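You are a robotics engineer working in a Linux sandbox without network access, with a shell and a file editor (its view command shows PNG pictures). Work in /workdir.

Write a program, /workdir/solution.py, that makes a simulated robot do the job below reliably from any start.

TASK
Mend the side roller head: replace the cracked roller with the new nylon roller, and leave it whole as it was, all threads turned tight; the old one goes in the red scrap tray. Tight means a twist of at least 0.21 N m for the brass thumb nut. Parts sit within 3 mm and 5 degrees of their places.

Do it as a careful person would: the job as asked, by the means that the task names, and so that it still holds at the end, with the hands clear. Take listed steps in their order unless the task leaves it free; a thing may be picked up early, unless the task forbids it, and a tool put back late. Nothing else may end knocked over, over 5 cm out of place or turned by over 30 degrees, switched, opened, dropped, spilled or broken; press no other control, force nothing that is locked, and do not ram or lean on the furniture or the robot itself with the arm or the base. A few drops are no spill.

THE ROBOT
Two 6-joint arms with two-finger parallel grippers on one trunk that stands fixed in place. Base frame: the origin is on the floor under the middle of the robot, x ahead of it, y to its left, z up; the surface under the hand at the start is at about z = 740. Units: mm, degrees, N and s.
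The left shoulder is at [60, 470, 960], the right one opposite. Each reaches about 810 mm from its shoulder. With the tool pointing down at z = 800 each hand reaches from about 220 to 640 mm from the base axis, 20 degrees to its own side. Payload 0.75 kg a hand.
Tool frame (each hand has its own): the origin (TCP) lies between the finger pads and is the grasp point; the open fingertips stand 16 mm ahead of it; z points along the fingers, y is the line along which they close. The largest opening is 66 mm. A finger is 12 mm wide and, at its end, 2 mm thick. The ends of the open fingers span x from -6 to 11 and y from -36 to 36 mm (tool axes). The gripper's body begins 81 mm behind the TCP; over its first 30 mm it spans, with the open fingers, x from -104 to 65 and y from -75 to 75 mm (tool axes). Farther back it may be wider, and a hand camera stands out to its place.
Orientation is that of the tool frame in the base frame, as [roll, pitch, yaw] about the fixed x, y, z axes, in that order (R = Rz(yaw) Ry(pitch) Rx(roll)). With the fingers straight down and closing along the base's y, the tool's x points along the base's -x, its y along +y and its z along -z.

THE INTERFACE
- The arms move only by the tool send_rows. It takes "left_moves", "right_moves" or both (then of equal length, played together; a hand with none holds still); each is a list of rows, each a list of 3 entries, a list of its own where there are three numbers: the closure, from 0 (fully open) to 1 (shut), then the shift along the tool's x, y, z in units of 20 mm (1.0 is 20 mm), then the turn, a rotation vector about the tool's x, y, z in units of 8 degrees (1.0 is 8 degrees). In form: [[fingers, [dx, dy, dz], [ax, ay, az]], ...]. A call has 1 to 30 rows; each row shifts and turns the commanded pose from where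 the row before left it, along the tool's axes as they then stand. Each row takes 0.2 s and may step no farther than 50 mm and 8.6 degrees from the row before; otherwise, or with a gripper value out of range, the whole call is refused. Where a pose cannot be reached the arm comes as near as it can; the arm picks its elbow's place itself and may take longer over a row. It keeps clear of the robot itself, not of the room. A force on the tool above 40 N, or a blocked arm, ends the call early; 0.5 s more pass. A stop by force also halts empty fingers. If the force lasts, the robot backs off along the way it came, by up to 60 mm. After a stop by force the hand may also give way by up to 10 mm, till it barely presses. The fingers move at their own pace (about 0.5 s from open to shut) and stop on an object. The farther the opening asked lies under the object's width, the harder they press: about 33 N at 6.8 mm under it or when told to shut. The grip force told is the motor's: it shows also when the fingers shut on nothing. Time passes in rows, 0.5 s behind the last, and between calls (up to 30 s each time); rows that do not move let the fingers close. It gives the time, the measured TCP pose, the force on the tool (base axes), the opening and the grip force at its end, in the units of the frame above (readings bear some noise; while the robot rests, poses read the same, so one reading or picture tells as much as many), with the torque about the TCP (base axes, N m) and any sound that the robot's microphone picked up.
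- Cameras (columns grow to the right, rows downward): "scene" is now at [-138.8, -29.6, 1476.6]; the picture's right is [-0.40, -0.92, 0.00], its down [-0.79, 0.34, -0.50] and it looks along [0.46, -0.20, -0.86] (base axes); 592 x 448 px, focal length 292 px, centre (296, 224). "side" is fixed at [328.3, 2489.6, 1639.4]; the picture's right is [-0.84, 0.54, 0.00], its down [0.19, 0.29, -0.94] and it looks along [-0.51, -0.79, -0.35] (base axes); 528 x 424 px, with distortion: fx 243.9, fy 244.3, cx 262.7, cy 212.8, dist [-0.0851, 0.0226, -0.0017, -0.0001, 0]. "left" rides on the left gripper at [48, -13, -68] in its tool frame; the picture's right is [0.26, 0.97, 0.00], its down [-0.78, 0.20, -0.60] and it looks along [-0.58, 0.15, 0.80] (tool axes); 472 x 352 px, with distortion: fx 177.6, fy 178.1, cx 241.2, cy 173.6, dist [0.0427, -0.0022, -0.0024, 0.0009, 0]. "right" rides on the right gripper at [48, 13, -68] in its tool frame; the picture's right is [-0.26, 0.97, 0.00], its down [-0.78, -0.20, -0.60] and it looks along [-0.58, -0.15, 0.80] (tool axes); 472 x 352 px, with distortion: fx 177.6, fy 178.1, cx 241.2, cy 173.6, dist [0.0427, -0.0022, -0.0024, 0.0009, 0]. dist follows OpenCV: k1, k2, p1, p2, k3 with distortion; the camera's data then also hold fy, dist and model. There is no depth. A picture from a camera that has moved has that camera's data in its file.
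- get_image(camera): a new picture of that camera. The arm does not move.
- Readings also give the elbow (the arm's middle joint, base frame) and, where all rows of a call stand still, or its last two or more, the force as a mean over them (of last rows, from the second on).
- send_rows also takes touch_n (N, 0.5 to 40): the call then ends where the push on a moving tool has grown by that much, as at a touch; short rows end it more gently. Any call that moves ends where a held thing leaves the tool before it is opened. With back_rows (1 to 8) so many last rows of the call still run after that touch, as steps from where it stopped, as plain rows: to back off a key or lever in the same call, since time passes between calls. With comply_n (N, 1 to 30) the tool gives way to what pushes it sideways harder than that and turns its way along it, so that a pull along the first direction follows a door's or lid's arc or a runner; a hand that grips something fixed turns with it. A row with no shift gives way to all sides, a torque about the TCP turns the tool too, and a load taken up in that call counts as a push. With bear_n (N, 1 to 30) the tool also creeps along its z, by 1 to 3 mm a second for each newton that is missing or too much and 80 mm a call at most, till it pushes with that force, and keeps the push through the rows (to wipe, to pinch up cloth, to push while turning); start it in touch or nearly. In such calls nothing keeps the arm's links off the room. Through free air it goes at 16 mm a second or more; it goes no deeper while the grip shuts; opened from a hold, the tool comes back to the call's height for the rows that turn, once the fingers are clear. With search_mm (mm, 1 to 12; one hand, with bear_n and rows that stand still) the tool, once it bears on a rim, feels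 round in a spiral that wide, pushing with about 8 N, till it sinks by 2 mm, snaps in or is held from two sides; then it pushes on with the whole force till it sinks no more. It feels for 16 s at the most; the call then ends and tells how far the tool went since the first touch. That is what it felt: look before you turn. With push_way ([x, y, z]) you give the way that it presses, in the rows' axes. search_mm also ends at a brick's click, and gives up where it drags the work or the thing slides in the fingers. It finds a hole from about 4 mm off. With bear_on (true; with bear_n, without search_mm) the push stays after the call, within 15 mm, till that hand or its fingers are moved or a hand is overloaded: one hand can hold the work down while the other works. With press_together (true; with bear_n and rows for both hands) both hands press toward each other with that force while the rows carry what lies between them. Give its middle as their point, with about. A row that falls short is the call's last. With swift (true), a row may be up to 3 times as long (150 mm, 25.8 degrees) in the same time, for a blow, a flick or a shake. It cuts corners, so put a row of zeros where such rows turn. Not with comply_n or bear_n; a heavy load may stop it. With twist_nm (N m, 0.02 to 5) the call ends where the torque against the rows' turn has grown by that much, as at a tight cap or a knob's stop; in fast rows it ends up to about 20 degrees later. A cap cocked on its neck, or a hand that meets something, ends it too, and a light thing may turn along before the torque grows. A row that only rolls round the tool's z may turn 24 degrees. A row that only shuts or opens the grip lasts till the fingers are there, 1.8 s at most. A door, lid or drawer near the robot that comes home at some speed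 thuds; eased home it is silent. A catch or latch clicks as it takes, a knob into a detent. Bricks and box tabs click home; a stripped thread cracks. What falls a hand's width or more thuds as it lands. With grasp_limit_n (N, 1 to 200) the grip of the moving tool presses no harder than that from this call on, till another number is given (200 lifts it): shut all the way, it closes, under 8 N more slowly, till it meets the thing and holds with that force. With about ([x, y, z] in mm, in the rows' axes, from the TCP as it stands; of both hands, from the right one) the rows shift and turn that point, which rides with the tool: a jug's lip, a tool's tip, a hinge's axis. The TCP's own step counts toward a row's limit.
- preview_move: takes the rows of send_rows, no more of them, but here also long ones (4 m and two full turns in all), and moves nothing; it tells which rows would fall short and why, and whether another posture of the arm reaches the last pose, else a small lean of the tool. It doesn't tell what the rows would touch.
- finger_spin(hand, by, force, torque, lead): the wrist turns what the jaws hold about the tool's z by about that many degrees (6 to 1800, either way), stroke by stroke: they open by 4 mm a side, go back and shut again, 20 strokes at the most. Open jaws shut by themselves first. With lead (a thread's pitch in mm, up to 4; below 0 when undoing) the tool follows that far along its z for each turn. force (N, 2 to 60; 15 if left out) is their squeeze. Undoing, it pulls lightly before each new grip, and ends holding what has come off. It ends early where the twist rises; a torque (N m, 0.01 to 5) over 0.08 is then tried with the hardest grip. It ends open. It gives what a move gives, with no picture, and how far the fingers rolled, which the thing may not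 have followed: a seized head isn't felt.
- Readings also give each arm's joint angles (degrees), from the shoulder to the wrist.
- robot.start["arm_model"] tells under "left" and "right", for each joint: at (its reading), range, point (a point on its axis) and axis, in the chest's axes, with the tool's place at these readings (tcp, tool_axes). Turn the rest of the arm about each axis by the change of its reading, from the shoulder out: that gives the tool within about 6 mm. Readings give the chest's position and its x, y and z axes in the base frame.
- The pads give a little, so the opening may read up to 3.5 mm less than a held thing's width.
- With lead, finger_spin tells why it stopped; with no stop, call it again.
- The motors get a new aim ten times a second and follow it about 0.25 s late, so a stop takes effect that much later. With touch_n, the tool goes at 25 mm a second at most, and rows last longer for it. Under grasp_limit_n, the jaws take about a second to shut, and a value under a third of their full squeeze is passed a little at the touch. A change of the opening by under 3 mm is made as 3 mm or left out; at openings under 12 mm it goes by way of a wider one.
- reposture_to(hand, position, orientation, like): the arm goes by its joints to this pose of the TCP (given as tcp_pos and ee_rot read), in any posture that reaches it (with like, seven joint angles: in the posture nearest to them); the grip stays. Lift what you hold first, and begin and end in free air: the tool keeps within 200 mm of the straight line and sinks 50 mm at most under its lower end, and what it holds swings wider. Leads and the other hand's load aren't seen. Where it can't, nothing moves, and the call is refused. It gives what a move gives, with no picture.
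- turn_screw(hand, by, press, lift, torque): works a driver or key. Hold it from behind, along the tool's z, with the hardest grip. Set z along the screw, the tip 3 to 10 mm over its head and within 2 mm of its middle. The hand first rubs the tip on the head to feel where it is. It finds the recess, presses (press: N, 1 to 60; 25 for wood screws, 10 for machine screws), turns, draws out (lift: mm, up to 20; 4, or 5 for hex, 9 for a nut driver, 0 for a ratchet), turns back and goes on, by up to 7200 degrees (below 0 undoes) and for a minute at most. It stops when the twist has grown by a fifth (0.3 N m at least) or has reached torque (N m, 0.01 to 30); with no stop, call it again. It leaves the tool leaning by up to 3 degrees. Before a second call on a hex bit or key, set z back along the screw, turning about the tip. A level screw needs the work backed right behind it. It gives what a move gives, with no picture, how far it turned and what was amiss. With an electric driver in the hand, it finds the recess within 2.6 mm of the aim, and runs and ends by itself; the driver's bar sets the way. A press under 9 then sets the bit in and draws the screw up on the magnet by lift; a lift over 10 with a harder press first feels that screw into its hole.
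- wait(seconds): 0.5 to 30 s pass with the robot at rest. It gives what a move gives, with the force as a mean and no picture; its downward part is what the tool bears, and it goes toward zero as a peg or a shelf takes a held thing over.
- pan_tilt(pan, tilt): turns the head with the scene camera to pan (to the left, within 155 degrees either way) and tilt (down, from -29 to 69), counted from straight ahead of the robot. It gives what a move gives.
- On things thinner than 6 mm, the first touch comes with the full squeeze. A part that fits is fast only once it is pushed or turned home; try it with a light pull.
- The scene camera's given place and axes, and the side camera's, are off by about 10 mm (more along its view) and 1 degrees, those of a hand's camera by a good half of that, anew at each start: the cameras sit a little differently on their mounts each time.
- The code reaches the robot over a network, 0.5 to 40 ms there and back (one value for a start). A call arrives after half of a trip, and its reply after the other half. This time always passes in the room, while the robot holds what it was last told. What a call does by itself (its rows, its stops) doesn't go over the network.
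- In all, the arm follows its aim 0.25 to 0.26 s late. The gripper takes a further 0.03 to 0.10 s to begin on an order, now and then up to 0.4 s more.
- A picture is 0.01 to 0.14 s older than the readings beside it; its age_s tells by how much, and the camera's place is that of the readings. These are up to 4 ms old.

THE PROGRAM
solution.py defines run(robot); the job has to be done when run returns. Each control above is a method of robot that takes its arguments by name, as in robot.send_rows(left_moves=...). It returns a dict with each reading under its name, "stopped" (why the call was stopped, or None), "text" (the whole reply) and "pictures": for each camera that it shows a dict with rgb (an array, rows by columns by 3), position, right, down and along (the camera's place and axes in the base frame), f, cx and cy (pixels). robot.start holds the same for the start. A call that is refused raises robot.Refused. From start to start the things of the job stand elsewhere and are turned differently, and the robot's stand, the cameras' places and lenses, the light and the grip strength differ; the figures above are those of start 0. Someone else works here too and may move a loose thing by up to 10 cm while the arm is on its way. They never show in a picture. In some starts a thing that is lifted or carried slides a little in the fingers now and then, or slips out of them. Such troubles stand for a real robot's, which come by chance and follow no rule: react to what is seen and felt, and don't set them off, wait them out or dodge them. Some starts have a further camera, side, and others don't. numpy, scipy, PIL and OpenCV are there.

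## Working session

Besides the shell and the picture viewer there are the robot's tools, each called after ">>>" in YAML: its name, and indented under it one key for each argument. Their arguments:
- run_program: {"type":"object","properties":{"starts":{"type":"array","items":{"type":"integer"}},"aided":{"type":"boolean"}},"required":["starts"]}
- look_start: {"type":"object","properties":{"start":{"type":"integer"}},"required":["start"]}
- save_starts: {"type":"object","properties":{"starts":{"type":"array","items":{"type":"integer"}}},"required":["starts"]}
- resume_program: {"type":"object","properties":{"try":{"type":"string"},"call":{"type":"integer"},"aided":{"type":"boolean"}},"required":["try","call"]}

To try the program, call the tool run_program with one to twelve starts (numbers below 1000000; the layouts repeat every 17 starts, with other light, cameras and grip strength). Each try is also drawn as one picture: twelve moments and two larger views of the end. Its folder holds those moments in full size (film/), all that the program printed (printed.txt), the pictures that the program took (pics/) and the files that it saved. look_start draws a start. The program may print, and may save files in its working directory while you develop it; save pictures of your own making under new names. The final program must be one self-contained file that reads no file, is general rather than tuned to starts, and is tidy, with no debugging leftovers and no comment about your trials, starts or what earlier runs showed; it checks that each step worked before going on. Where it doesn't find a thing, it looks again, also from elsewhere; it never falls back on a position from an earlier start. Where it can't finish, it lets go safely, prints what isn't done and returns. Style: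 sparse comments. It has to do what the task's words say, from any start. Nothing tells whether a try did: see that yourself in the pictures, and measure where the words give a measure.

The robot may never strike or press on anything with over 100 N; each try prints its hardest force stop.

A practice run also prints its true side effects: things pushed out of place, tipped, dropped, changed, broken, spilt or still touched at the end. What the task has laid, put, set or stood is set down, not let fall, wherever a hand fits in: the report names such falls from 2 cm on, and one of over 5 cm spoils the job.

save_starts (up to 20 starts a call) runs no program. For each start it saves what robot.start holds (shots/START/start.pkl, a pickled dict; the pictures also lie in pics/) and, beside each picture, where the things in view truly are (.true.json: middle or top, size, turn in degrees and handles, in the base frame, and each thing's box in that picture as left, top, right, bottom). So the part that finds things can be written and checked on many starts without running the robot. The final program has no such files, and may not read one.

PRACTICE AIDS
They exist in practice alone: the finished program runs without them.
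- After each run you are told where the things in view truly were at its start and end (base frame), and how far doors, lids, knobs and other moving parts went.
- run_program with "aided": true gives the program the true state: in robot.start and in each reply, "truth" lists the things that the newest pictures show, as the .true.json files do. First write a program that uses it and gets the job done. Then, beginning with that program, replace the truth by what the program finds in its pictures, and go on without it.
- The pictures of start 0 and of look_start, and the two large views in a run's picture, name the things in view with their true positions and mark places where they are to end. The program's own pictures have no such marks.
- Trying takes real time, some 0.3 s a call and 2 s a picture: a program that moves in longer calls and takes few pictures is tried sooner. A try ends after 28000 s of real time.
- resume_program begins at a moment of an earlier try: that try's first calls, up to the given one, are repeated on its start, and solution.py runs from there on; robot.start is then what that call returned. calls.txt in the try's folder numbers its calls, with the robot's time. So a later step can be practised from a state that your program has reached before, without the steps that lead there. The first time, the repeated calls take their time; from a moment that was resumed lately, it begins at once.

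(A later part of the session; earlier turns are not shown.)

```bash
cd /workdir; cat src/d_job.py
```

```text
# ---------------------------------------------------------------- parts

PITCH = 1.25
THREAD_TOP = 112.
TIGHT, FIRM = .29, .38
OVER_HEAD, OVER_BENCH = 134., 50.
LEANS = range(-39, 46, 6)
HEAD = Box((-28, -113, 0), (28, 113, 121))
FOOT = Box((-42, -150, 0), (42, 150, 16))
LEAFLET = Box((0, -400, 0), (200, 400, 300))
BACK = 115.
PLATFORM = Box((-300, -700, 50), (190, 700, 92))
TRAY_WALLS = ([Box((x, -70, 0), (x + 3, 70, 30)) for x in (-60, 57)]
              + [Box((-60, y, 0), (60, y + 3, 30)) for y in (-70, 67)])
AIMS = [(-170, -350), (-170, -150), (-160, 50), (-160, 230), (-100, 400), (20, -420), (40, -200), (50, 0), (50, 200)]


def brass(r, g, b):
    return (r > 1.9 * b) & (g > 1.45 * b) & (g > .58 * r) & (r > 1.1 * g)


def red(r, g, b):
    return (r > 1.9 * g) & (r > 1.9 * b) & (g < 1.4 * b)


def golden(r, g, b):
    return (g > 1.4 * b) & (r < 1.8 * g)


def yellowed(r, g, b):
    return (g > 1.15 * b) & (r < 1.6 * g)


def grey(r, g, b):
    return (r < 1.3 * b) & (b < 1.3 * r)


def dark(r, g, b):
    return grey(r, g, b) & (g < 1.15)


def white(r, g, b):
    return grey(r, g, b) & (g > 1.08)


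def gripper(width):
    """Points on the hull of the fingers, the gripper's body and the camera, in the tool frame."""
    fingers = [(x, side * min(width / 2 + 2 + .43 * back, 75), 16 - back) for back in range(0, 100, 12)
               for side in (-1, 1) for x in (-2 - .37 * back, 3, 8 + .2 * back)]
    body = np.mgrid[-104:66:13, -75:76:15, -111:-80:30].reshape(3, -1).T
    camera = np.mgrid[35:66:15, -36:37:12, -55:-54].reshape(3, -1).T
    return np.vstack([fingers, body, camera])


class Part:
    """A part with its seat, the top of its post and its present pose.

    Standing, it is gripped with the fingertips `tips` above its foot, where it is `width` wide. Fallen over, it
    is gripped at the height `belt`; on its side it tilts by `side`. `looks` tests its colour against the bench's."""

    def __init__(self, name, shape, seat, rim, looks, tips, width, belt, side):
        self.name, self.shape, self.seat, self.rim, self.looks = name, shape, seat, rim, looks
        self.tips, self.width, self.belt, self.side = tips, width, belt, side
        self.pose, self.on_head = seat, True
        self.opening = min(2 * shape.hi[1] + 20, 66)

    def grasp(self, lean):
        return shift(z=self.tips + 6) @ pointing(lean) @ shift(z=-10)

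    def hull(self):
        x, y, z = self.shape.hi
        if self.shape is BAR:
            return np.array([(a, b, c) for a in np.linspace(-x, x, 12) for b in (-y, y) for c in (0, z)])
        return np.vstack([circle(x, height)[0][::3] for height in (0, z)])

    def ways_to_lie(self):
        on_side = [yawed(yaw) @ lying(self.shape, self.side) for yaw in range(0, 360, 30)]
        return [shift(), lying(self.shape, 180)] + on_side

    def settled(self, pose):
        """The pose split into an upright frame on the ground and the nearest attitude in which the part rests."""
        angle = min((0, self.side, 180), key=lambda angle: abs(angle - tilt(pose)))
        attitude = lying(self.shape, angle)
        centre = middle(self.shape, pose) - middle(self.shape, attitude)
        return shift(*centre) @ yawed(bearing(pose[:, 2 if angle == self.side else 0])), attitude

    def axis(self, pose):
        """The level direction across which the jaws have to close; None if any will do."""
        if self.shape is BAR or 30 < tilt(pose) < 150:
            return bearing(pose[:, 0 if self.shape is BAR else 2])

    def least_tilt(self, held):
        """The tilt nearest to upright at which the part can be set down from this grip and will not fall back."""
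        angle = np.clip(lean_in(held), LEANS[0], LEANS[-1]) - lean_in(held)
        return angle if abs(angle) < 28 else np.sign(angle) * (max(abs(angle), self.side) if abs(angle) < 108 else 180)


def thumb_nut(name, y):
    return Part(name, NUT, shift(0, y, 105), POSTS[y], golden, tips=4, width=29, belt=10.5, side=90)


def tie_bar():
    seat = shift(z=93) @ yawed(-90)
    return Part('tie bar', BAR, seat, max(POSTS.values()), grey, tips=4, width=28, belt=10, side=180)


def steel_roller(y):
    return Part('steel roller', STEEL, shift(0, y, 64), POSTS[y], dark, tips=8, width=45.5, belt=22, side=77)


def nylon_roller(y):
    return Part('nylon roller', NYLON, shift(0, y, 24), POSTS[y], white, tips=27, width=42, belt=7, side=107)


class Strokes:
    """Turns a nut stroke by stroke, with the fingertips at a steady height over the tie bar.

    A nearly upright hand just rolls. One that has to lean swings about the post, in short strokes.
    Angles count clockwise from the middle of a stroke."""

    def __init__(self, arm, nut):
        self.arm, self.nut = arm, nut
        pose = arm.facing(nut.seat[:3, 3] + (9 - nut.tips) * UP)
        lean = arm.lean_for(nut, pose, pose[2, 3] + 5)
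        self.rolls = lean <= 6
        self.grasp = pose @ nut.grasp(lean if self.rolls else arm.lean_for(nut, pose @ yawed(45), pose[2, 3] + 5))
        self.axis, self.half = (self.grasp[:3, 2], 160) if self.rolls else (-UP, 45)

    def pose(self, angle):
        return turn_about(apply(self.grasp, [0, 0, 10]), self.axis * angle) @ self.grasp

    def angle(self):
        return gap(self.grasp, self.arm.pose())[3:] @ self.axis

    def swing(self, start, end, pace=24, press=0., arch=0., **options):
        """Set the fingers, then turn the hand between two angles. True if stopped early."""
        if self.rolls:
            n = int(abs(end - start) / pace) + 1
            return self.arm.rows([STILL] + [np.array([0, 0, press, 0, 0, end - start]) / n] * n, **options)
        poses = [shift(z=arch * np.sin(np.pi * t ** .7) - press * t) @ self.pose(start + (end - start) * t)
                 for t in np.linspace(0, 1, int(abs(end - start) / 7.5) + 2)]
        return self.arm.follow(poses[1:], origin=poses[0], first=[STILL], **options)

    def swing_open(self, angle):
        """A leaning hand sags as the arm draws in, so it goes back in an arch."""
        self.arm.closure, start = 1 - 42 / 66, self.angle()
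        if self.swing(start, angle, arch=abs(angle - start) / 13, twist_nm=.2):
            raise Failed(f'the fingers have caught on something beside the {self.nut.name}')
        self.centre(angle)

    def centre(self, angle):
        for allowed in (2, 4, 4):
            miss = self.arm.miss(self.pose(angle)) * [1, 1, 1, 0]
            if np.linalg.norm(miss) > allowed:
                self.arm.trim(.6 * miss)

    def stroke(self, start, end, **options):
        """Go back to the start with open fingers and turn the nut to the end. True if stopped early."""
        arm, nut = self.arm, self.nut
        self.swing_open(start)
        arm.closure = 1 - 18 / 66
        if self.swing(start, end, **options):
            arm.grip(42)
            self.centre(self.angle())
            return True
        if not arm.holds(nut):
            raise Failed(f'the fingers find no hold on the {nut.name}')
        height = np.clip(nut.pose[2, 3] + (start - end) / 360 * PITCH, nut.seat[2, 3], THREAD_TOP)
        nut.pose = shift(z=height - nut.seat[2, 3]) @ nut.seat
        return False

    def undo(self, turns):
        """Ends in the middle of a stroke, with the nut gripped."""
        for _ in range(int(np.ceil((360 * turns - self.half) / (2 * self.half)))):
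            self.stroke(self.half, -self.half)
        self.stroke(self.half, 0)

    def run_down(self):
        """Turn the nut until it binds: the first turn with a light push, the last ones slowly."""
        for turned in range(0, 9 * 360, 2 * self.half):
            pace = 24 if self.nut.pose[2, 3] > self.nut.seat[2, 3] + 2.5 else 8
            if self.stroke(-self.half, self.half, pace=pace, press=2 * (turned < 360), twist_nm=.15):
                return

    def tighten(self):
        """Turn on in small steps until the nut is firm, and let go. Gives the twist that it has taken."""
        self.stroke(-30, -22)
        felt = [0]
        while len(felt) < 15 and felt[-1] < FIRM:
            self.arm.rows([np.r_[0, 0, 0, -4 * self.arm.pose()[2, :3]], STILL])
            felt.append(self.arm.twist_felt())
        self.swing_open(0)
        return max(felt)


# ---------------------------------------------------------------- the job

class Job:
    def __init__(self, robot):
        self.robot = robot
        self.arms = self.left, self.right = Arm(robot, 'left'), Arm(robot, 'right')
        self.nuts = [thumb_nut('right thumb nut', min(POSTS)), thumb_nut('left thumb nut', max(POSTS))]
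        self.bar = tie_bar()
        self.steels, self.nylons = [steel_roller(y) for y in POSTS], [nylon_roller(y) for y in POSTS]
        self.parts = self.nylons + self.steels + [self.bar] + self.nuts
        self.tray = self.active = None

    # ---- seeing

    def head_bodies(self, but=None):
        return [(BASE, shift())] + AXLES + [(p.shape, p.pose) for p in self.parts if p.on_head and p is not but]

    def platform(self, arm):
        return PLATFORM, inv(arm.head) @ shift(z=BENCH_Z)

    def loose_bodies(self, arm, but=None):
        parts = [(p.shape, p.pose) for p in self.parts if not p.on_head and p not in (but, arm.load)]
        return parts + [self.platform(arm)]

    def covers(self, arm, T, part=None):
        """What may hide the part, or else the head, in a picture that has the head at pose T."""
        bodies = self.loose_bodies(arm, part) + (self.head_bodies(part) if part else [])
        held = [(arm.load.shape, inv(arm.mount) @ arm.held)] if arm.load else []
        return held + [(shape, T @ pose) for shape, pose in bodies]

    def observe(self, arm):
        """Take a picture; measure the held part and correct the arm's model from what shows of the head."""
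        view = arm.look()
        if arm.load:
            self.measure_load(arm, view)
        T, A = arm.expect(view)
        for slide, cov in ((0, arm.cov), (14, arm.cov + PLAY)):
            fit = Fit(view, T, A @ cov @ A.T, self.head_bodies(), self.covers(arm, T), slide)
            view.anchored = fit.quality > .6 and fit.count > (120 if slide else 60) and fit.surprise < 7
            if view.anchored:
                arm.cov = cov
                arm.learn(fit.x, fit.cov, A)
                break
        view.T = inv(arm.camera(view))
        return view

    def measure_load(self, arm, view):
        yaw = .5 if arm.load.shape is BAR else .01
        for slide, cov in ((0, spread(1.5, 1, 1.5, 2, 4, yaw)), (24, spread(5, 1, 5, 2, 10, yaw))):
            fit = Fit(view, inv(arm.mount) @ arm.held, cov, [(arm.load.shape, shift())], slide=slide)
            if fit.quality > .55:
                arm.held = arm.mount @ fit.T
                return

    def calibrate(self, arm):
        """Measure where the hand camera really sits."""
        for aim in ((380, 250), (330, 330), (420, 200)):
            self.travel(arm, arm.vantage([aim[0], aim[1] * np.sign(arm.shoulder()[1]), 0], 260, 10))
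            views = []
            for width in (18, 66):
                arm.grip(width)
                views.append(arm.look())
            arm.mount, quality = find_mount(views, arm.given)
            if quality > .8:
                return
        raise Failed(f'the {arm.side} camera does not make out its fingers')

    def find_head(self, arm, aims):
        """Look for two brass nuts at the right distance with the head's outline under them."""
        for aim in aims:
            self.travel(arm, arm.vantage([*aim, 60], 280, 28))
            view = arm.look()
            T, eye = inv(arm.camera(view)), arm.camera(view)[:3, 3]
            nuts = [view.on_plane(T, blob.mean(0), 118) for blob in view.blobs(brass, 25)[:8]]
            for p, q in combinations(nuts, 2):
                row = (q - p) * np.sign(q[1] - p[1])
                if not 130 < np.linalg.norm(row) < 220:
                    continue
                centre = eye + ((p + q) / 2 - eye) * 170 / np.linalg.norm(row)
                fit = Fit(view, T @ shift(*centre) @ yawed(bearing(row) - 90), spread(5, 5, 8, 3, 3, 3),
                          [(shape, shift(z=-118) @ pose) for shape, pose in self.head_bodies()],
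                          reaches=(8, 6, 4, 3, 2, 2))
                if fit.quality > .55:
                    arm.anchor(view, fit.T @ shift(z=-118))
                    self.travel(arm, arm.vantage([0, 0, 60], 200, 25))
                    view = self.observe(arm)
                    if view.anchored:
                        return view
                    raise Failed(f'the {arm.side} camera has lost sight of the head')
        raise Failed('the roller head is not to be seen')

    def find_cracked(self, view):
        """The post whose nylon roller has yellowed."""
        yellow = []
        for roller in self.nylons:
            uv = outline(view, view.T @ roller.seat, [(NYLON, shift())], self.covers(self.right, view.T, roller))[1]
            r, g, b = np.median(view.colours((uv + uv.mean(0)) / 2), 0) if len(uv) > 10 else np.ones(3)
            yellow.append((r + g) / (2 * b))
        if max(yellow) < 1.2 * np.median(yellow):
            raise Failed('none of the rollers looks cracked')
        return int(np.argmax(yellow))

    def find_tray(self, arm):
        aims = [(0, -230), (0, -380), (-130, -300), (0, 230), (-180, 0)]
        aims = aims if self.tray is None else [self.tray[:2, 3]] + aims
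        for _ in range(8):
            self.travel(arm, arm.vantage([*aims.pop(0), 0], 230, 20))
            view = self.observe(arm)
            for blob in view.blobs(red, 400)[:2]:
                centre, sides, angle = cv2.minAreaRect(view.on_plane(view.T, blob, 22)[:, :2].astype(np.float32))
                if 105 < min(sides) < 150 and 125 < max(sides) < 175:
                    self.tray = shift(*centre) @ yawed(angle + 90 * (sides[0] > sides[1]))
                    return
                if 50 < min(sides) and max(sides) < 200 and np.hypot(*centre) < 500:
                    aims.insert(0, np.array(centre) + 25 * unit(centre - arm.shoulder()[:2]))
            if not aims:
                break
        raise Failed('the scrap tray is not to be seen')

    def colours_around(self, arm, view, place):
        points = apply(view.T @ place, np.vstack([circle(r, 0)[0] for r in (15, 30, 45)]))
        uv = view.pixels(points)
        return view.colours(uv[view.shows(uv) & ~covered(points, self.covers(arm, view.T))]) + 5

    def fit_part(self, arm, view, part, guess, slide):
        """How strongly the loose part shows near the guess, and its pose there.

        Toward the leaflet and the other things on the bench, the fit has to be better."""
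        ground = part.settled(guess)[0]
        cov = spread(5, 5, 5, *((.3, 8) if part.shape is BAR else (2, 2)), .01 if part.axis(guess) is None else 8)
        bodies = [(part.shape, inv(ground) @ guess)]
        fit = Fit(view, view.T @ ground, cov, bodies, self.covers(arm, view.T, part), slide)
        least = .68 if guess[0, 3] > BACK or guess[1, 3] > 350 else .6 if tilt(guess) < 45 else .45
< truncated lines 331-538 >
            self.park(self.active)
        self.active = arm
        hull = np.vstack([gripper(arm.width)] + ([apply(arm.held, arm.load.hull())] if arm.load else []))
        path = []
        for pose in arm.between(arm.pose(), goal, 24):
            points = apply(pose, hull)
            tall = (HEAD.distance(points * [1, 1, 0]) < 40) | (apply(arm.head, points)[:, 0] < PLATFORM.hi[0] + 10)
            rise = (np.where(tall | (not arm.load), OVER_HEAD, OVER_BENCH) - points[:, 2]).max()
            path.append(arm.within_reach(shift(z=rise) @ pose) if rise > 0 else pose)
        if arm.go(*path, goal):
            raise Failed(f'the {arm.side} arm has met something on its way')

    def clasp(self, arm, part):
        """Shut the fingers on the part. False if they do not hold it."""
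        arm.grip(0)
        if arm.holds(part):
            arm.take_on(part, inv(arm.pose()) @ part.pose)
        else:
            arm.grip(part.opening)
        return arm.load is part

    def let_go(self, arm, pose, on_head=False):
        part, arm.load = arm.load, None
        part.pose, part.on_head = pose, on_head
        arm.grip(part.opening)

    def rise(self, arm, height):
        arm.go(arm.within_reach(shift(z=height) @ arm.pose()), step=12)

    def reach_for(self, arm, part, grasp):
        """Bring the open fingers down around a part on the head."""
        over = max(part.rim, part.pose[2, 3] + part.shape.hi[2]) - apply(grasp, [0, 0, 16])[2]
        self.travel(arm, arm.within_reach(shift(z=over + 50) @ grasp))
        arm.grip(part.opening)
        self.observe(arm)
        arm.go(shift(z=max(over + 12, 24)) @ grasp, step=12)
        if not self.observe(arm).anchored:
            raise Failed(f'the {arm.side} camera has lost sight of the head')
        arm.go(arm.above(grasp, 20), step=8, lead=1)
        if not arm.glide(grasp):
            raise Failed(f'something is in the way of the {part.name}')

    def draw_off(self, arm, part):
        """Lift the held part straight up off its post."""
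        pose = upright(arm.pose() @ arm.held)
        clear = shift(*(part.seat - pose)[:2, 3], part.rim + 14 - pose[2, 3]) @ pose @ inv(arm.held)
        for _ in range(4):
            arm.go(clear, step=6)
            if (arm.pose() @ arm.held)[2, 3] > part.rim + 6:
                self.observe(arm)
                return
        self.let_go(arm, part.seat, True)
        raise Failed(f'the {part.name} does not come off its post')

    def take_off(self, arm, part):
        band = shift(z=part.tips + 10)
        pose = self.turned(arm, part, part.pose @ band) @ inv(band)
        lean = arm.lean_for(part, pose, part.rim + 20)
        for _ in range(3):
            self.reach_for(arm, part, pose @ part.grasp(lean))
            if self.clasp(arm, part):
                return self.draw_off(arm, part)
        raise Failed(f'the fingers find no hold on the {part.name}')

    def pick_up(self, arm, part, grip):
        """True if the loose part is still where it was seen and comes up in the fingers."""
        before = part.pose
        self.travel(arm, shift(z=40) @ self.grasp_for(arm, part, before, grip))
        arm.grip(part.opening)
        if not self.spot(arm, part, before, self.fit_part) or apart(before, part.pose) > 12:
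            return False
        grasp = self.grasp_for(arm, part, part.pose, grip)
        arm.go(shift(z=20) @ grasp, step=8, lead=1)
        arm.go(grasp, step=5, lead=1, touch_n=12)
        if arm.miss(grasp)[2] < -5 or not self.clasp(arm, part):
            return False
        if grip[2]:
            self.pull_clear(arm)
            return False
        pose = arm.pose() @ arm.held
        for _ in range(3):
            arm.go(shift(z=30) @ (upright(pose) if part.shape is BAR else pose) @ inv(arm.held), step=10)
            if (arm.pose() @ arm.held)[2, 3] > pose[2, 3] + 10:
                self.observe(arm)
                return True
        self.let_go(arm, pose)
        return False

    def pull_clear(self, arm):
        """Slide the gripped part along the bench to where there is most room, and let go of it."""
        part, grasp = arm.load, arm.pose()

        def room_after(move):
            hull = apply(move @ grasp @ arm.held, part.hull())
            return min(self.ease(arm, part, move @ grasp), self.room(arm, hull, part))

        ways = [rot([0, 0, angle])[:, 0] for angle in range(0, 360, 20)]
        way = max(ways, key=lambda way: sum(room_after(shift(*way * far)) for far in (15, 30, 45, 60)))
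        arm.go(shift(*way * 60) @ grasp, step=6, lead=1, touch_n=15)
        self.let_go(arm, arm.pose() @ arm.held)

    def lower(self, arm, pose, within=2.):
        """Lower the held part toward the pose until it bears on something; give its height over the pose."""
        height = (arm.pose() @ arm.held)[2, 3] - pose[2, 3]
        for _ in range(6):
            touched = arm.go(shift(z=-8) @ pose @ inv(arm.held), step=4, lead=0, touch_n=4)
            before, height = height, (arm.pose() @ arm.held)[2, 3] - pose[2, 3]
            if touched and height < within or before - height < 1:
                break
        return height

    def set_down(self, arm, place, ground=None):
        """Stand the held part at the place. False if the ground there has another colour or lies higher."""
        self.travel(arm, shift(z=45) @ place @ inv(arm.held))
        view = self.observe(arm)
        if ground and ground(*self.colours_around(arm, view, place).T).mean() < .85:
            return False
        arm.go(shift(z=15) @ place @ inv(arm.held), step=10)
        if self.lower(arm, place, 4) > 9:
            self.rise(arm, 30)
            return False
        self.let_go(arm, arm.pose() @ arm.held)
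        self.rise(arm, 45)
        return True

    def put_aside(self, arm, users=()):
        part = arm.load
        taken = []
        for place in self.free_places(arm, part, users):
            if any(apart(place, other) < 50 for other in taken):
                continue
            if self.set_down(arm, place):
                return
            taken.append(place)
        raise Failed(f'there is no room on the bench for the {part.name}')

    def slip_on(self, arm, part, rest):
        """Put the held part over its post and lower it to the height where it rests."""
        seat, enough = self.turned(arm, part, part.seat), max(2, (part.rim - rest) / 10)
        rim, bottom = shift(z=part.rim - seat[2, 3]) @ seat, shift(z=rest - seat[2, 3]) @ seat
        aside = shift(y=-2 * arm.mount[1, 3] * (part.shape is BAR))
        for _ in range(4):
            self.travel(arm, arm.within_reach(shift(z=45) @ rim @ inv(arm.held) @ aside))
            self.observe(arm)
            arm.go(arm.above(rim @ inv(arm.held), 26), step=10)
            if not self.observe(arm).anchored:
                continue
            arm.glide(rim @ inv(arm.held), 4)
            height = self.lower(arm, bottom)
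            for _ in range(3):
                if height < enough:
                    break
                arm.rows([STILL] * 5, bear_n=5, search_mm=3, push_way=(-arm.pose()[2, :3]).tolist())
                before, height = height, self.lower(arm, bottom)
                if before - height < 2 or apart(arm.pose() @ arm.held, seat) > 8:
                    break
            if height < enough and apart(arm.pose() @ arm.held, seat) < 8:
                return
            self.draw_off(arm, part)
        raise Failed(f'the {part.name} does not go onto its post')

    def reach_for_nut(self, arm, nut):
        """The hand stops a little high, as it settles once the wrist turns."""
        strokes = Strokes(arm, nut)
        self.reach_for(arm, nut, shift(z=4) @ strokes.grasp)
        return strokes

    def unscrew(self, arm, nut):
        strokes = self.reach_for_nut(arm, nut)
        for turns in (max(THREAD_TOP - nut.pose[2, 3], 0) / PITCH + .7, 1, 1, 2, 2):
            strokes.undo(turns)
            before = arm.pose()
            arm.go(shift(z=24) @ before, step=5, touch_n=10)
            if arm.pose()[2, 3] > before[2, 3] + 6:
                arm.take_on(nut, inv(before) @ nut.pose)
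                return self.draw_off(arm, nut)
        raise Failed(f'the {nut.name} does not come off')

    def screw_down(self, arm, nut):
        """True if the nut has taken the twist."""
        strokes = self.reach_for_nut(arm, nut)
        strokes.run_down()
        felt = strokes.tighten()
        self.rise(arm, 45)
        return felt > TIGHT

    # ---- the steps

    def make_handy(self, arm, part, least=0):
        """Find a loose part, and move it or tip it until it stands where this hand can take it. Gives that grip."""
        for _ in range(8):
            self.locate(arm, part)
            grip = self.plain_grip(arm, part, part.pose, least)
            if grip:
                return grip
            helper, grip = self.any_grip(part)
            if self.pick_up(helper, part, grip):
                self.put_aside(helper, [arm])
        raise Failed(f'the {part.name} does not come to stand within reach')

    def take(self, arm, part, least=0):
        if part.on_head:
            return self.unscrew(arm, part) if part.shape is NUT else self.take_off(arm, part)
        if not any(self.pick_up(arm, part, self.make_handy(arm, part, least)) for _ in range(5)):
            raise Failed(f'the fingers find no hold on the {part.name}')

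    def lay_ready(self, part):
        """Get the part off the head and onto a free place where the hand that is to fit it can take it."""
        arm = self.nearer(part, part.seat)
        if not part.on_head:
            self.make_handy(arm, part)
            if self.room(arm, apply(part.pose, part.hull()), part) > 20 and not self.in_tray(part):
                return
        self.take(arm, part)
        self.put_aside(arm, [arm])

    def in_tray(self, part):
        return (abs(middle(part.shape, inv(self.tray) @ part.pose)) < (50, 60, 40)).all()

    def scrap(self, part):
        arm = self.nearer(part, part.seat)
        if not part.on_head:
            self.locate(arm, part)
            if self.in_tray(part):
                return
        self.find_tray(arm)
        self.take(arm, part)
        if not self.set_down(arm, arm.facing(self.tray[:3, 3] + 4 * UP), red):
            raise Failed('the scrap tray is not free below the hand')
        self.locate(arm, part)
        if not self.in_tray(part):
            raise Failed(f'the {part.name} is not in the scrap tray')

    def fit_on(self, part):
        arm = self.nearer(part, part.seat)
        rest = THREAD_TOP if part.shape is NUT else part.seat[2, 3]
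        if not part.on_head or part.pose[2, 3] > rest + 2.5 or tilt(part.pose) > 5:
            self.take(arm, part, arm.lean_for(part, self.turned(arm, part, part.seat), part.rim + 26))
            self.slip_on(arm, part, rest)
            self.let_go(arm, shift(z=rest - part.seat[2, 3]) @ part.seat, True)
            self.rise(arm, part.rim + 45 - rest - part.tips)
        tight = part.shape is not NUT or self.screw_down(arm, part)
        if not self.check_post(arm, part):
            if part.shape is NUT and part.on_head and tight:
                self.unscrew(arm, part)
            raise Failed(f'the {part.name} does not sit on its seat')
        if not tight:
            raise Failed(f'the {part.name} is not tight')

    def survey(self):
        self.calibrate(self.left)
        self.calibrate(self.right)
        view = self.find_head(self.right, [(470, -80), (470, -200), (450, 50), (380, -120), (560, -120), (470, -320)])
        post = self.find_cracked(view)
        self.old, self.new, self.steel = self.nylons[post], nylon_roller(list(POSTS)[post]), self.steels[post]
        self.old.name, self.old.looks = 'cracked roller', yellowed
        self.new.name, self.new.on_head, self.new.pose = 'new nylon roller', False, shift(-100, 200)
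        self.find_tray(self.right)
        self.left.head = self.right.head
        self.find_head(self.left, [(0, 0), (0, -70), (-50, 40), (50, -20)])
        self.parts.append(self.new)

    def steps(self):
        right_nut, left_nut = self.nuts
        return [('lay the new roller ready', self.lay_ready, self.new),
                ('take off the left thumb nut', self.lay_ready, left_nut),
                ('take off the right thumb nut', self.lay_ready, right_nut),
                ('take off the tie bar', self.lay_ready, self.bar),
                ('take off the steel roller', self.lay_ready, self.steel),
                ('put the cracked roller in the scrap tray', self.scrap, self.old),
                ('fit the new roller', self.fit_on, self.new),
                ('refit the steel roller', self.fit_on, self.steel),
                ('refit the tie bar', self.fit_on, self.bar),
                ('refit and tighten the right thumb nut', self.fit_on, right_nut),
                ('refit and tighten the left thumb nut', self.fit_on, left_nut)]

    # ---- troubles

    def free_hand(self):
        """Set down what the working hand still holds, or note where it lost it, and bring the hand clear."""
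        arm = self.active
        if arm is None:
            return
        part, arm.load = arm.load, None
        arm.rows([STILL] * 3)
        if part and arm.holds(part):
            arm.load = part
            return self.put_aside(arm)
        if part:
            below = upright(arm.pose() @ arm.held)
            part.pose = shift(z=-below[2, 3]) @ below
        arm.grip(arm.width + 10)
        self.rise(arm, max(OVER_HEAD + 10 - (arm.pose() @ arm.tip())[2, 3], 5))
        arm.grip(66)

    def attempt(self, step, *parts):
        """Do a step. After a failure, look whether its part is on its post and try again."""
        for tries in range(6):
            try:
                if tries:
                    self.free_hand()
                    for part in parts:
                        if apart(part.pose, part.seat) < 40:
                            self.check_post(self.nearer(part, part.seat), part)
                return step(*parts)
            except (Failed, self.robot.Refused) as failure:
                trouble = failure
        raise trouble

    def withdraw(self):
        self.free_hand()
        if self.active:
            self.park(self.active)


def run(robot):
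    job, steps = Job(robot), None
    try:
        job.attempt(job.survey)
        steps = job.steps()
        while steps:
            job.attempt(*steps[0][1:])
            steps.pop(0)
        print('The roller is replaced and the head is whole again.')
    except (Failed, robot.Refused) as trouble:
        left = '; '.join(step[0] for step in steps) if steps else 'the whole job'
        print(f'Stopped because {trouble}. Not done: {left}.')
    try:
        job.attempt(job.withdraw)
    except (Failed, robot.Refused) as trouble:
        print(f'The hands are not clear because {trouble}.')
```

```bash
cd /workdir; sed -n 328,542p src/d_job.py
```

```text
        bodies = [(part.shape, inv(ground) @ guess)]
        fit = Fit(view, view.T @ ground, cov, bodies, self.covers(arm, view.T, part), slide)
        least = .68 if guess[0, 3] > BACK or guess[1, 3] > 350 else .6 if tilt(guess) < 45 else .45
        if (fit.quality < least or fit.count < .4 * len(silhouette(fit.T, bodies))
                or part.looks(*tints(view, fit.uv).T).mean() < .3):
            return 0, guess
        pose = inv(view.T) @ fit.T @ inv(ground) @ guess
        ground, attitude = part.settled(pose)
        if abs(tilt(attitude) - tilt(pose)) < 4:
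            pose = ground @ attitude
        return (fit.evidence, pose) if self.may_lie(arm, part, pose) else (0, guess)

    def may_lie(self, arm, part, pose):
        """Whether the part would rest on something there, and not inside another thing."""
        hull = apply(pose, part.hull())
        others = [(BASE, shift())] + [(p.shape, p.pose) for p in self.parts if p is not part]
        free = clearance([middle(part.shape, pose)], others) > min(part.shape.hi[1:]) / 5
        rests = part.settled(pose)[0][2, 3] < 14 or pose[0, 3] < 80 and self.room(arm, hull, part) < 14
        return free and rests and hull[:, 2].min() > -14 and pose[0, 3] < 260

    def fit_any_way(self, arm, view, part, guess, slide=18):
        """As fit_part, but a roller or nut may turn out to lie in another way than guessed."""
        ground = part.settled(guess)[0]
        guesses = [guess] + ([] if part.shape is BAR else [ground @ way for way in part.ways_to_lie()])
        return max((self.fit_part(arm, view, part, pose, slide) for pose in guesses), key=lambda fit: fit[0])

    def spot(self, arm, part, guess, fit):
        """Take a picture from close by. True if the part shows near the guess."""
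        evidence, pose = fit(arm, self.observe(arm), part, guess, 18)
        if evidence > 200:
            part.pose = pose
        return evidence > 200

    def bar_poses(self, view):
        """Poses for the bar along the picture's straight edges: on the bench, on the head or leaning on it."""
        for ends in view.lines():
            for heights in ((12, 12), (117, 117), (110, 130), (130, 110), (12, 110), (110, 12), (12, 45), (45, 12)):
                a, b = view.on_plane(view.T, ends, np.array(heights)[:, None])
                x, length = unit(b - a), np.linalg.norm(b - a)
                y = unit(np.cross(UP, x))
                if 60 < length < 250:
                    for along in np.unique([110, length / 2, length - 110]):
                        yield frame(np.c_[x, y, np.cross(x, y)], a + along * x) @ shift(z=-12)

    def sightings(self, arm, part):
        """Take a picture from afar. Gives the poses where the part seems to lie, on the bench or on the head."""
        view = self.observe(arm)
        if part.shape is BAR:
            nodes = [pose for pose in self.bar_poses(view) if self.may_lie(arm, part, pose)]
        else:
            places = [shift(x, y) for x in range(-300, 251, 50) for y in range(-600, 501, 50)]
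            places += [shift(0, y, z) for y in range(-100, 101, 50) for z in (16, 64, 105)]
            nodes = [place @ way for place in places for way in part.ways_to_lie()]
        nodes = [pose for pose in nodes if apart(pose, inv(view.T)) < 380]
        fits = [self.fit_any_way(arm, view, part, guess, 6)
                for guess in sweep(view, view.T, part.shape, nodes, self.covers(arm, view.T, part))]
        return [pose for evidence, pose in sorted(fits, key=lambda fit: -fit[0]) if evidence > 200]

    def viewpoint(self, arm, part, pose):
        """A hand, this one if it can, and its pose for a close, slanting and open view of the part."""
        point, near = middle(part.shape, pose), 140 if part.shape is BAR else 85
        ways = product(self.arms, (near, near + 50, near + 120), (20, 10, 0, -20, -35), range(-120, 121, 20))
        ways = sorted(ways, key=lambda way: 60 * (way[0] is not arm) + way[1] / 2 - way[2] + abs(way[3]) / 3)
        for hand, far, lean, yaw in ways:
            tool = hand.facing(point) @ yawed(yaw) @ pointing(lean) @ shift(z=-far)
            T = inv(tool @ hand.mount)
            if (hand.stretch(tool) > 300 and self.room(hand, apply(tool, gripper(66))) > 20 and hand.suits(tool)
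                    and covered(apply(T @ pose, part.hull()), self.covers(hand, T, part)).mean() < .3):
                return hand, tool
        return arm, arm.vantage(point, 250, 3)

    def locate(self, arm, part):
        """Look closely at the loose part's last place, then all around, and closely at whatever may be it."""
        last = part.pose[:2, 3]
        guesses, ruled_out = [part.pose], []
        aims = [last + 50 * unit(arm.shoulder()[:2] - last)] + sorted(AIMS, key=lambda aim: np.hypot(*aim - last))
        while guesses or aims:
            if guesses:
                hand, tool = self.viewpoint(arm, part, guesses[0])
                self.travel(hand, tool)
                if self.spot(hand, part, guesses.pop(0), self.fit_any_way):
                    return
            else:
                point = np.r_[aims.pop(0), 0]
                hand = arm if arm.stretch(arm.facing(point) @ pointing(20)) < SPAN else self.nearer(part, shift(*point))
                self.travel(hand, hand.vantage(point, 270, 3))
                guesses = [pose for pose in self.sightings(hand, part)
                           if sum(apart(pose, other) < 20 for other in ruled_out) < 2][:3]
                ruled_out += guesses
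        raise Failed(f'the {part.name} is not to be seen')

    def pose_on_post(self, arm, view, part):
        """The part's pose if it shows on its post, straight or cocked; else None."""
        straight = [shift(z=z) @ part.seat for z in np.arange(0, part.rim - part.seat[2, 3], 6)]
        cocked = [pose @ frame(rot(v)) for pose in straight[-4:] for v in 15 * circle(1, 0)[0][::4]]
        for guesses, play, lean in ((straight, .7, 1), (cocked * (part.shape is not BAR), 2, 6)):
            cov = spread(play, play, 3, lean, lean, .5 if part.shape is BAR else .01)
            fits = [Fit(view, view.T @ guess, cov, [(part.shape, shift())], self.covers(arm, view.T, part))
                    for guess in guesses]
            for fit in sorted(fits, key=lambda fit: -fit.quality)[:1]:
                if fit.quality > .55 and apart(inv(view.T) @ fit.T, part.seat) < 2 + 2 * play:
                    return inv(view.T) @ fit.T

    def check_post(self, arm, part):
        """Look whether the part is on its post. True if it sits right down on its seat."""
        for distance, lean in ((110, 35), (150, 45)):
            self.travel(arm, arm.vantage(part.seat[:3, 3] * [1, 1, 0] + 100 * UP, distance, lean))
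            pose = self.pose_on_post(arm, self.observe(arm), part)
            if pose is not None:
                seated = pose[2, 3] < part.seat[2, 3] + 2.5 and tilt(pose) < 5
                part.pose, part.on_head = part.seat if seated else pose, True
                return seated
        part.on_head = False
        return False

    # ---- planning

    def room(self, arm, points, but=None):
        """The least distance from the points to the things around. The leaflet leans back behind all the parts."""
        back = max(BACK, *(p.pose[0, 3] + 30 for p in self.parts))
        things = [(FOOT, shift()), (LEAFLET, frame(rot([0, 27, 0]), (back, 0, 0))), self.platform(arm)]
        things += [(Box((-8, -8, 0), (8, 8, top)), shift(0, y)) for y, top in POSTS.items()]
        things += [(p.shape, p.pose) for p in self.parts if p is not but] + [(wall, self.tray) for wall in TRAY_WALLS]
        return clearance(points, things)

    def turned(self, arm, part, pose):
        """An upright pose of the part, turned toward the arm as far as the part's symmetry allows."""
        ahead = arm.facing(pose[:3, 3])
        return ahead @ yawed(wrapped(bearing(pose[:, 0]) - bearing(ahead[:, 0]), 180) if part.shape is BAR else 0)

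    def nearer(self, part, pose):
        return min(self.arms, key=lambda arm: arm.stretch(self.turned(arm, part, pose) @ part.grasp(0)))

    def ease(self, arm, part, grasp):
        """The room that the open hand has at a grasp; none if the arm is ill placed for it."""
        room = self.room(arm, apply(grasp, gripper(part.opening)), part)
        return room if room and arm.suits(shift(z=20) @ grasp) else 0

    def grips(self, arm, part, pose, leans):
        """The ways to grip a loose part: the hand's yaw, its lean, and how far from the middle it takes hold."""
        axis, ahead = part.axis(pose), bearing(arm.shoulder() - pose[:3, 3])
        yaws = range(-125, 126, 25) if axis is None else [wrapped(axis - ahead), wrapped(axis - ahead + 180)]
        return [(yaw, lean, 0) for yaw in yaws for lean in leans]

    def grasp_for(self, arm, part, pose, grip):
        """The tool's pose for that grip, with the fingertips clear of the ground."""
        yaw, lean, along = grip
        point = apply(pose, [along, 0, part.tips + 6 if tilt(pose) < 30 else part.belt])
        yaw += bearing(arm.shoulder() - point)
        if part.axis(pose) is not None:
            yaw += wrapped(part.axis(pose) - yaw, 180)
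        grasp = shift(*point) @ yawed(yaw) @ pointing(lean) @ shift(z=-10)
        sunk = part.settled(pose)[0][2, 3] + 1 - apply(grasp, [(-2, 0, 16), (8, 0, 16)])[:, 2].min()
        return shift(z=max(sunk, 0)) @ grasp

    def tilt_after(self, arm, part, pose, grip):
        return abs(part.least_tilt(inv(self.grasp_for(arm, part, pose, grip)) @ pose))

    def plain_grip(self, arm, part, pose, least=0):
        """A grip with which this hand can go on to fit the part; None if it has to be moved or stood up first."""
        grips = sorted(self.grips(arm, part, pose, range(least, least + 17, 2)), key=lambda g: g[1] + abs(g[0]) / 5)
        return next((grip for margin in (12, 6) for grip in grips
                     if tilt(pose) < 6 and self.ease(arm, part, self.grasp_for(arm, part, pose, grip)) > margin), None)

    def any_grip(self, part):
        """The hand and grip that bring the loose part nearest to upright. The bar may be taken off its middle."""
        pose = part.pose
        choices = [(arm, grip) for arm in self.arms for grip in self.grips(arm, part, pose, LEANS)]
        choices.sort(key=lambda c: 2 * self.tilt_after(c[0], part, pose, c[1]) + abs(c[1][1]) + abs(c[1][0]) / 5)
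        for along in (0, 30, -30, 60, -60, 90, -90) if part.shape is BAR else (0,):
            for margin in (10, 5, 1):
                for arm, (yaw, lean, _) in choices:
                    if self.ease(arm, part, self.grasp_for(arm, part, pose, (yaw, lean, along))) > margin:
                        return arm, (yaw, lean, along)
        raise Failed(f'the {part.name} lies where no hand can take it')

    def serves(self, arm, part, place, users):
        """Whether the work can go on from that place: the users take the part there, or this hand tips it further."""
        ground, attitude = part.settled(place)
        pose = ground @ attitude
        if tilt(pose) < 1:
            return all(user.lean_for(part, self.turned(user, part, pose), 100) <= 5
                       and self.plain_grip(user, part, pose) for user in users)
        return any(self.tilt_after(arm, part, pose, grip) < tilt(pose) - 45
                   and self.ease(arm, part, self.grasp_for(arm, part, pose, grip)) > 16
                   for grip in self.grips(arm, part, pose, (LEANS[0], LEANS[-1])))

    def free_places(self, arm, part, users):
        """Poses on the bench for the held part, roomy ones first. The far right is kept for the bar."""
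        attitude = lying(part.shape, part.least_tilt(arm.held))
        yaws, right = ((0,), -300) if part.shape is BAR else (range(-100, 101, 25), -120)
        near = shift(-110, right if arm is self.right else 200)
        for first, around, margin in ((right, 45, 18), (-360, 22, 8)):
            grid = [(shift(x, y), yaw) for x in range(-215, -79, 15) for y in range(first, 301, 20) for yaw in yaws]
            for spot, yaw in sorted(grid, key=lambda entry: apart(entry[0], near) + abs(entry[1]) / 3):
                place = self.turned(arm, part, spot @ yawed(90)) @ yawed(yaw) @ attitude
                if (self.room(arm, apply(place, part.hull()), part) > around
                        and self.ease(arm, part, place @ inv(arm.held)) > margin
                        and self.serves(arm, part, place, users)):
                    yield place

    # ---- moving

    def park(self, arm):
        side = np.sign(arm.shoulder()[1])
        self.travel(arm, arm.facing(apply(inv(arm.head), [260, 350 * side, BENCH_Z + 260])) @ pointing(0))
        self.active = None

    def travel(self, arm, goal):
        """Go up, across and down to the goal. A load is carried low where nothing tall is near."""
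        if self.active not in (None, arm):
            self.park(self.active)
        self.active = arm
        hull = np.vstack([gripper(arm.width)] + ([apply(arm.held, arm.load.hull())] if arm.load else []))
        path = []
```

```bash
cd /workdir; cat src/c_arm.py
```

```text
# ---------------------------------------------------------------- arms

JOINTS = [0, 1, 3, 4, 5, 6]
FRICTION = np.array([.08, .5, .2, .1, .1, .1])
OFFSETS = (1.2, 1.5, 2.5, 3, 3, 2)
WOBBLE = (.7, .7, .7, .2, .2, .15)
SPAN = 594.
PLAY = spread(*np.ones(6), *np.zeros(12))
STILL = np.zeros(6)


def pointing(lean):
    """The tool's turn in an upright frame: down, with its back leaning toward that frame's x."""
    return frame(rot([0, lean, 0]) @ rot([180, 0, 0]))


def lean_in(held):
    """The tool's lean in the frame of a part that has this pose in the tool."""
    return np.degrees(np.arctan2(-held[0, 2], -held[2, 2]))


class Arm:
    """One arm. Poses that go in and out are those of the true tool, in the head's frame."""

    def __init__(self, robot, side):
        self.robot, self.side = robot, side
        start, model = robot.start, robot.start['arm_model'][side]
        self.chest = from_axes(start['chest axes'], start['chest position'])
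        self.axes = unit(np.array(model['axis'])[JOINTS])
        self.points, self.zero, self.limits = (np.array(model[k])[JOINTS] for k in ('point', 'at', 'range'))
        self.tool = from_axes(model['tool_axes'], model['tcp'])
        self.closure, self.lag = 0., np.zeros(6)
        self.load = self.held = None
        self.head, self.errors = shift(z=BENCH_Z), np.zeros(12)
        self.cov = spread(*OFFSETS, *WOBBLE, 1e-3, 1e-3, 3, .3, .3, 1e-3)
        self.note(start)
        self.seen_at = self.q
        self.given = self.mount = inv(self.kinematics(self.q)[0]) @ View(start['pictures'][side], 0).read

    def note(self, reply):
        self.reply, side = reply, self.side
        r, p, y = reply[side + '_ee_rot']
        read = frame(rot([0, 0, y]) @ rot([0, p, 0]) @ rot([r, 0, 0]), reply[side + '_tcp_pos'])
        self.q = self.solve(read, np.array(reply[side + '_joint angles'])[JOINTS])
        self.width = reply[side + '_width']

    def kinematics(self, q):
        T, axes, points = self.chest, [], []
        for axis, point, angle in zip(self.axes, self.points, q - self.zero):
            axes.append(T[:3, :3] @ axis)
            points.append(apply(T, point))
            T = T @ turn_about(point, axis * angle)
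        T, axes = T @ self.tool, np.array(axes)
        return T, np.vstack([np.radians(np.cross(axes, T[:3, 3] - points)).T, axes.T])

    def solve(self, goal, q):
        for _ in range(30):
            T, J = self.kinematics(q)
            d = gap(T, goal)
            if abs(d).max() < .005:
                break
            step = np.linalg.solve(J.T @ J + 1e-4 * np.eye(6), J.T @ d)
            q = q + step / max(1, abs(step).max() / 15)
        return q

    def pose(self, q=None, errors=None):
        errors = self.errors if errors is None else errors
        return inv(self.head) @ nudge(self.kinematics((self.q if q is None else q) + errors[:6])[0], errors[6:])

    def joints(self, pose, near):
        q = self.solve(nudge(self.head @ pose, -self.errors[6:]), near + self.errors[:6]) - self.errors[:6]
        inside = (q > self.limits[:, 0]).all() and (q < self.limits[:, 1]).all()
        if not inside or abs(gap(self.pose(q), pose)).max() > .5:
            raise Failed(f'the {self.side} arm does not reach {pose[:3, 3].round()}')
        return q

    def shoulder(self):
        return apply(inv(self.head) @ self.chest, self.points[1])

    def stretch(self, pose):
        wrist = apply(inv(self.tool), self.points[4])
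        return np.linalg.norm(apply(pose, wrist) - self.shoulder())

    def suits(self, pose):
        """Whether the arm takes the pose with its elbow and wrist well bent."""
        if not 265 < self.stretch(pose) <= SPAN:
            return False
        try:
            q = self.joints(pose, self.zero * [1, 1, 1, 0, 1, 0])
        except Failed:
            return False
        return abs(q[3]) < 95 and 25 < q[4] < 118 and abs(q[5]) < 160

    def within_reach(self, pose):
        """The pose, shifted toward the shoulder or away from it as far as the arm's length demands."""
        step = 3 * unit((self.shoulder() - pose[:3, 3])[:2])
        for _ in range(150):
            stretch = self.stretch(pose)
            if 255 < stretch < SPAN - 5:
                break
            pose = shift(*step * np.sign(stretch - 400)) @ pose
        return pose

    def facing(self, point):
        """An upright frame at the point whose x axis points to the shoulder."""
        return shift(*point) @ yawed(bearing(self.shoulder() - point))

    def vantage(self, point, distance, lean=20):
        return self.within_reach(self.facing(point) @ pointing(lean) @ shift(z=-distance))

    def lean_for(self, part, pose, height):
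        """The least lean with which the arm holds the part at that height over the pose."""
        above = shift(z=height - pose[2, 3]) @ pose
        return next((lean for lean in range(46) if self.stretch(above @ part.grasp(lean)) <= SPAN), 90)

    # ---- seeing

    def look(self):
        view = View(self.robot.get_image(camera=self.side)['pictures'][self.side], self.width)
        view.q = self.q = self.solve(view.read @ inv(self.given), self.q)
        view.hide_fingers(self.mount)
        return view

    def camera(self, view, errors=None):
        return self.pose(view.q, errors) @ self.mount

    def expect(self, view):
        """Let the local part of the error model fade; give the head's pose in the camera and its slopes."""
        keep = np.exp(-np.linalg.norm((view.q - self.seen_at) / (12, 12, 20, 30, 30, 80)))
        fade = np.r_[np.ones(6), np.full(6, keep), np.ones(6)]
        self.errors, self.cov, self.seen_at = self.errors * fade[:12], self.cov * np.outer(fade, fade), view.q
        self.cov[6:12, 6:12] += spread(*WOBBLE) * (1 - keep ** 2 * .9)
        camera = self.camera(view)
        A = [untwist(camera @ inv(self.camera(view, self.errors + d))) * 100 for d in np.eye(12) / 100]
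        return inv(camera), np.c_[np.array(A).T, np.eye(6)]

    def learn(self, x, cov, A):
        """Take in that the head shows twisted by x from where it was expected, with covariance cov."""
        S = A @ self.cov @ A.T
        gain = self.cov @ A.T @ np.linalg.inv(S)
        step = gain @ x
        self.errors, self.head = self.errors + step[:12], self.head @ twist(step[12:])
        self.cov = self.cov - gain @ (S - cov) @ gain.T

    def anchor(self, view, T):
        """Take the head to stand where this picture has it, at pose T in the camera."""
        found = upright(self.camera(view) @ T)
        self.head = self.head @ shift(z=-found[2, 3]) @ found
        self.cov[12:, 12:] += spread(40, 40, 0, 0, 0, 10)
        expected, A = self.expect(view)
        self.learn(untwist(inv(expected) @ T), spread(2, 2, 3, .7, .7, .5), A)

    # ---- moving

    def rows(self, rows, **options):
        """Send rows of (shift, turn) in the tool's axes. True if the move was stopped early."""
        moves = [[self.closure, (np.array(d[:3]) / 20).tolist(), (np.array(d[3:]) / 8).tolist()] for d in rows]
        for i in range(0, len(moves), 30):
            self.note(self.robot.send_rows(**{self.side + '_moves': moves[i:i + 30]}, **options))
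            stopped = ''.join(str(why or '') for key, why in self.reply.items() if key.startswith('stopped'))
            if stopped:
                self.lag = np.zeros(6)
            if 'left the tool' in stopped or self.load and not self.holds(self.load):
                raise Failed(f'a part has slipped out of the {self.side} hand')
            if stopped:
                return True
        return False

    def steps(self, aims):
        """The rows that lead from the first set of joint angles through the others."""
        poses, rows = [self.kinematics(q)[0] for q in aims], []
        for before, after in zip(poses, poses[1:]):
            d = untwist(inv(before) @ after)
            n = int(max(np.linalg.norm(d[:3]) / 49, np.linalg.norm(d[3:]) / 8.5)) + 1
            rows += [np.r_[d[:3] @ rot(d[3:] * i / n), d[3:]] / n for i in range(n)]
        return rows

    def follow(self, poses, lead=5, origin=None, first=(), **options):
        """Run through the poses, one a row, leading each joint by its friction. True if stopped early.

        With an origin the rows count from there and take no notice of the readings."""
        q, lag = self.q if origin is None else self.joints(origin, self.q), self.lag
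        aims = [q + lag]
        for pose in poses:
            before, q = q, self.joints(pose, q)
            lag = np.clip(lag + (q - before) * lead, -FRICTION, FRICTION)
            aims.append(q + lag)
        if self.rows(list(first) + self.steps(aims), **options):
            return True
        behind = aims[-1] - self.q
        behind[1] += (behind[2] - lag[2]) / 2
        stuck = (abs(aims[-1] - aims[0]) < 3 * FRICTION) & (origin is None)
        self.lag = np.where(stuck, np.clip(behind, -FRICTION, FRICTION), lag)
        return False

    def split(self, pose):
        """Position, lean and roll of a pose. The roll counts from where the wrist is in the middle of its range."""
        lean = unit(np.cross(pose[:3, 2], UP)) * tilt(pose @ pointing(0))
        ahead = bearing(self.shoulder() - pose[:3, 3]) % 360
        return np.r_[pose[:3, 3], lean[:2], ahead + wrapped(bearing(rot(-lean) @ pose[:3, 0]) - ahead)]

    def between(self, start, goal, step):
        """Poses in even steps from the start to the goal, both included."""
        a, b = self.split(start), self.split(goal)
        n = int(max(np.linalg.norm((b - a)[:3]) / step, np.linalg.norm((b - a)[3:]) / 7)) + 1
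        return [frame(rot([*c[3:5], 0]), c[:3]) @ yawed(c[5]) @ pointing(0) for c in np.linspace(a, b, n + 1)]

    def go(self, *goals, step=25., **options):
        """Move through the goals; the hand leans a little for one that lies just too far. True if stopped early."""
        poses = [self.pose()]
        for goal in goals:
            while SPAN + 8 < self.stretch(goal) < SPAN + 35:
                goal = turn_about(apply(goal, [0, 0, 10]), self.facing(goal[:3, 3])[:3, 1] / 2) @ goal
            poses += self.between(poses[-1], goal, step)[1:]
        return self.follow(poses[1:], **options)

    def tip(self):
        return self.held if self.load else shift(z=16)

    def fine_rates(self, q):
        """Elbow and wrist rates for a unit shift of the tip along x, y and z and a unit turn about the vertical."""
        here = self.pose(q) @ self.tip()
        J = np.array([gap(here, self.pose(q + d) @ self.tip()) * 100 for d in np.eye(6)[2:] / 100]).T
        return np.vstack([np.zeros((2, 4)), np.linalg.inv(J[[0, 1, 2, 5]])])

    def above(self, goal, height):
        """The pose from which a glide ends at the goal with the tool as it should stand."""
        q = self.joints(goal, self.q)
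        for _ in range(4):
            q = q + self.fine_rates(q)[:, 2] * height / 4
        return self.pose(q)

    def miss(self, goal):
        return gap(self.pose() @ self.tip(), goal @ self.tip())[[0, 1, 2, 5]]

    def trim(self, way):
        """Shift the tip a little along x, y and z and turn it about the vertical. True if stopped early.

        Waist and shoulder stick the most, so they keep still: the elbow lowers the hand, the wrist aims it."""
        step = self.fine_rates(self.q) @ way
        return self.rows(self.steps([self.q + self.lag + step * share for share in (0, .4, 1)]))

    def glide(self, goal, short=0.):
        """Come down to the goal, or to so much above it. False if something is in the way."""
        for _ in range(16):
            x, y, z, yaw = self.miss(goal)
            if (-z < short + 1.2 or self.trim([.7 * x, .7 * y, np.clip(z + short, -5, -2), .7 * yaw])
                    or self.reply[self.side + '_ft_force'][2] > 14):
                break
        return -self.miss(goal)[2] < short + 3

    def grip(self, width):
        self.closure = float(np.clip(1 - width / 66, 0, 1))
        self.rows([STILL] * 2)
        return self.width

    def take_on(self, part, held):
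        """Count the part as the load. The jaws have centred it and set it square."""
        self.load, self.held = part, shift(held[0, 3], 0, held[2, 3]) @ inv(pointing(lean_in(held)))
        part.on_head = False

    def holds(self, part):
        return part.width - 6 < self.width < 2 * part.shape.hi[1] + 5

    def twist_felt(self):
        return -self.kinematics(self.q)[0][:3, 2] @ self.reply[self.side + '_moment']
```

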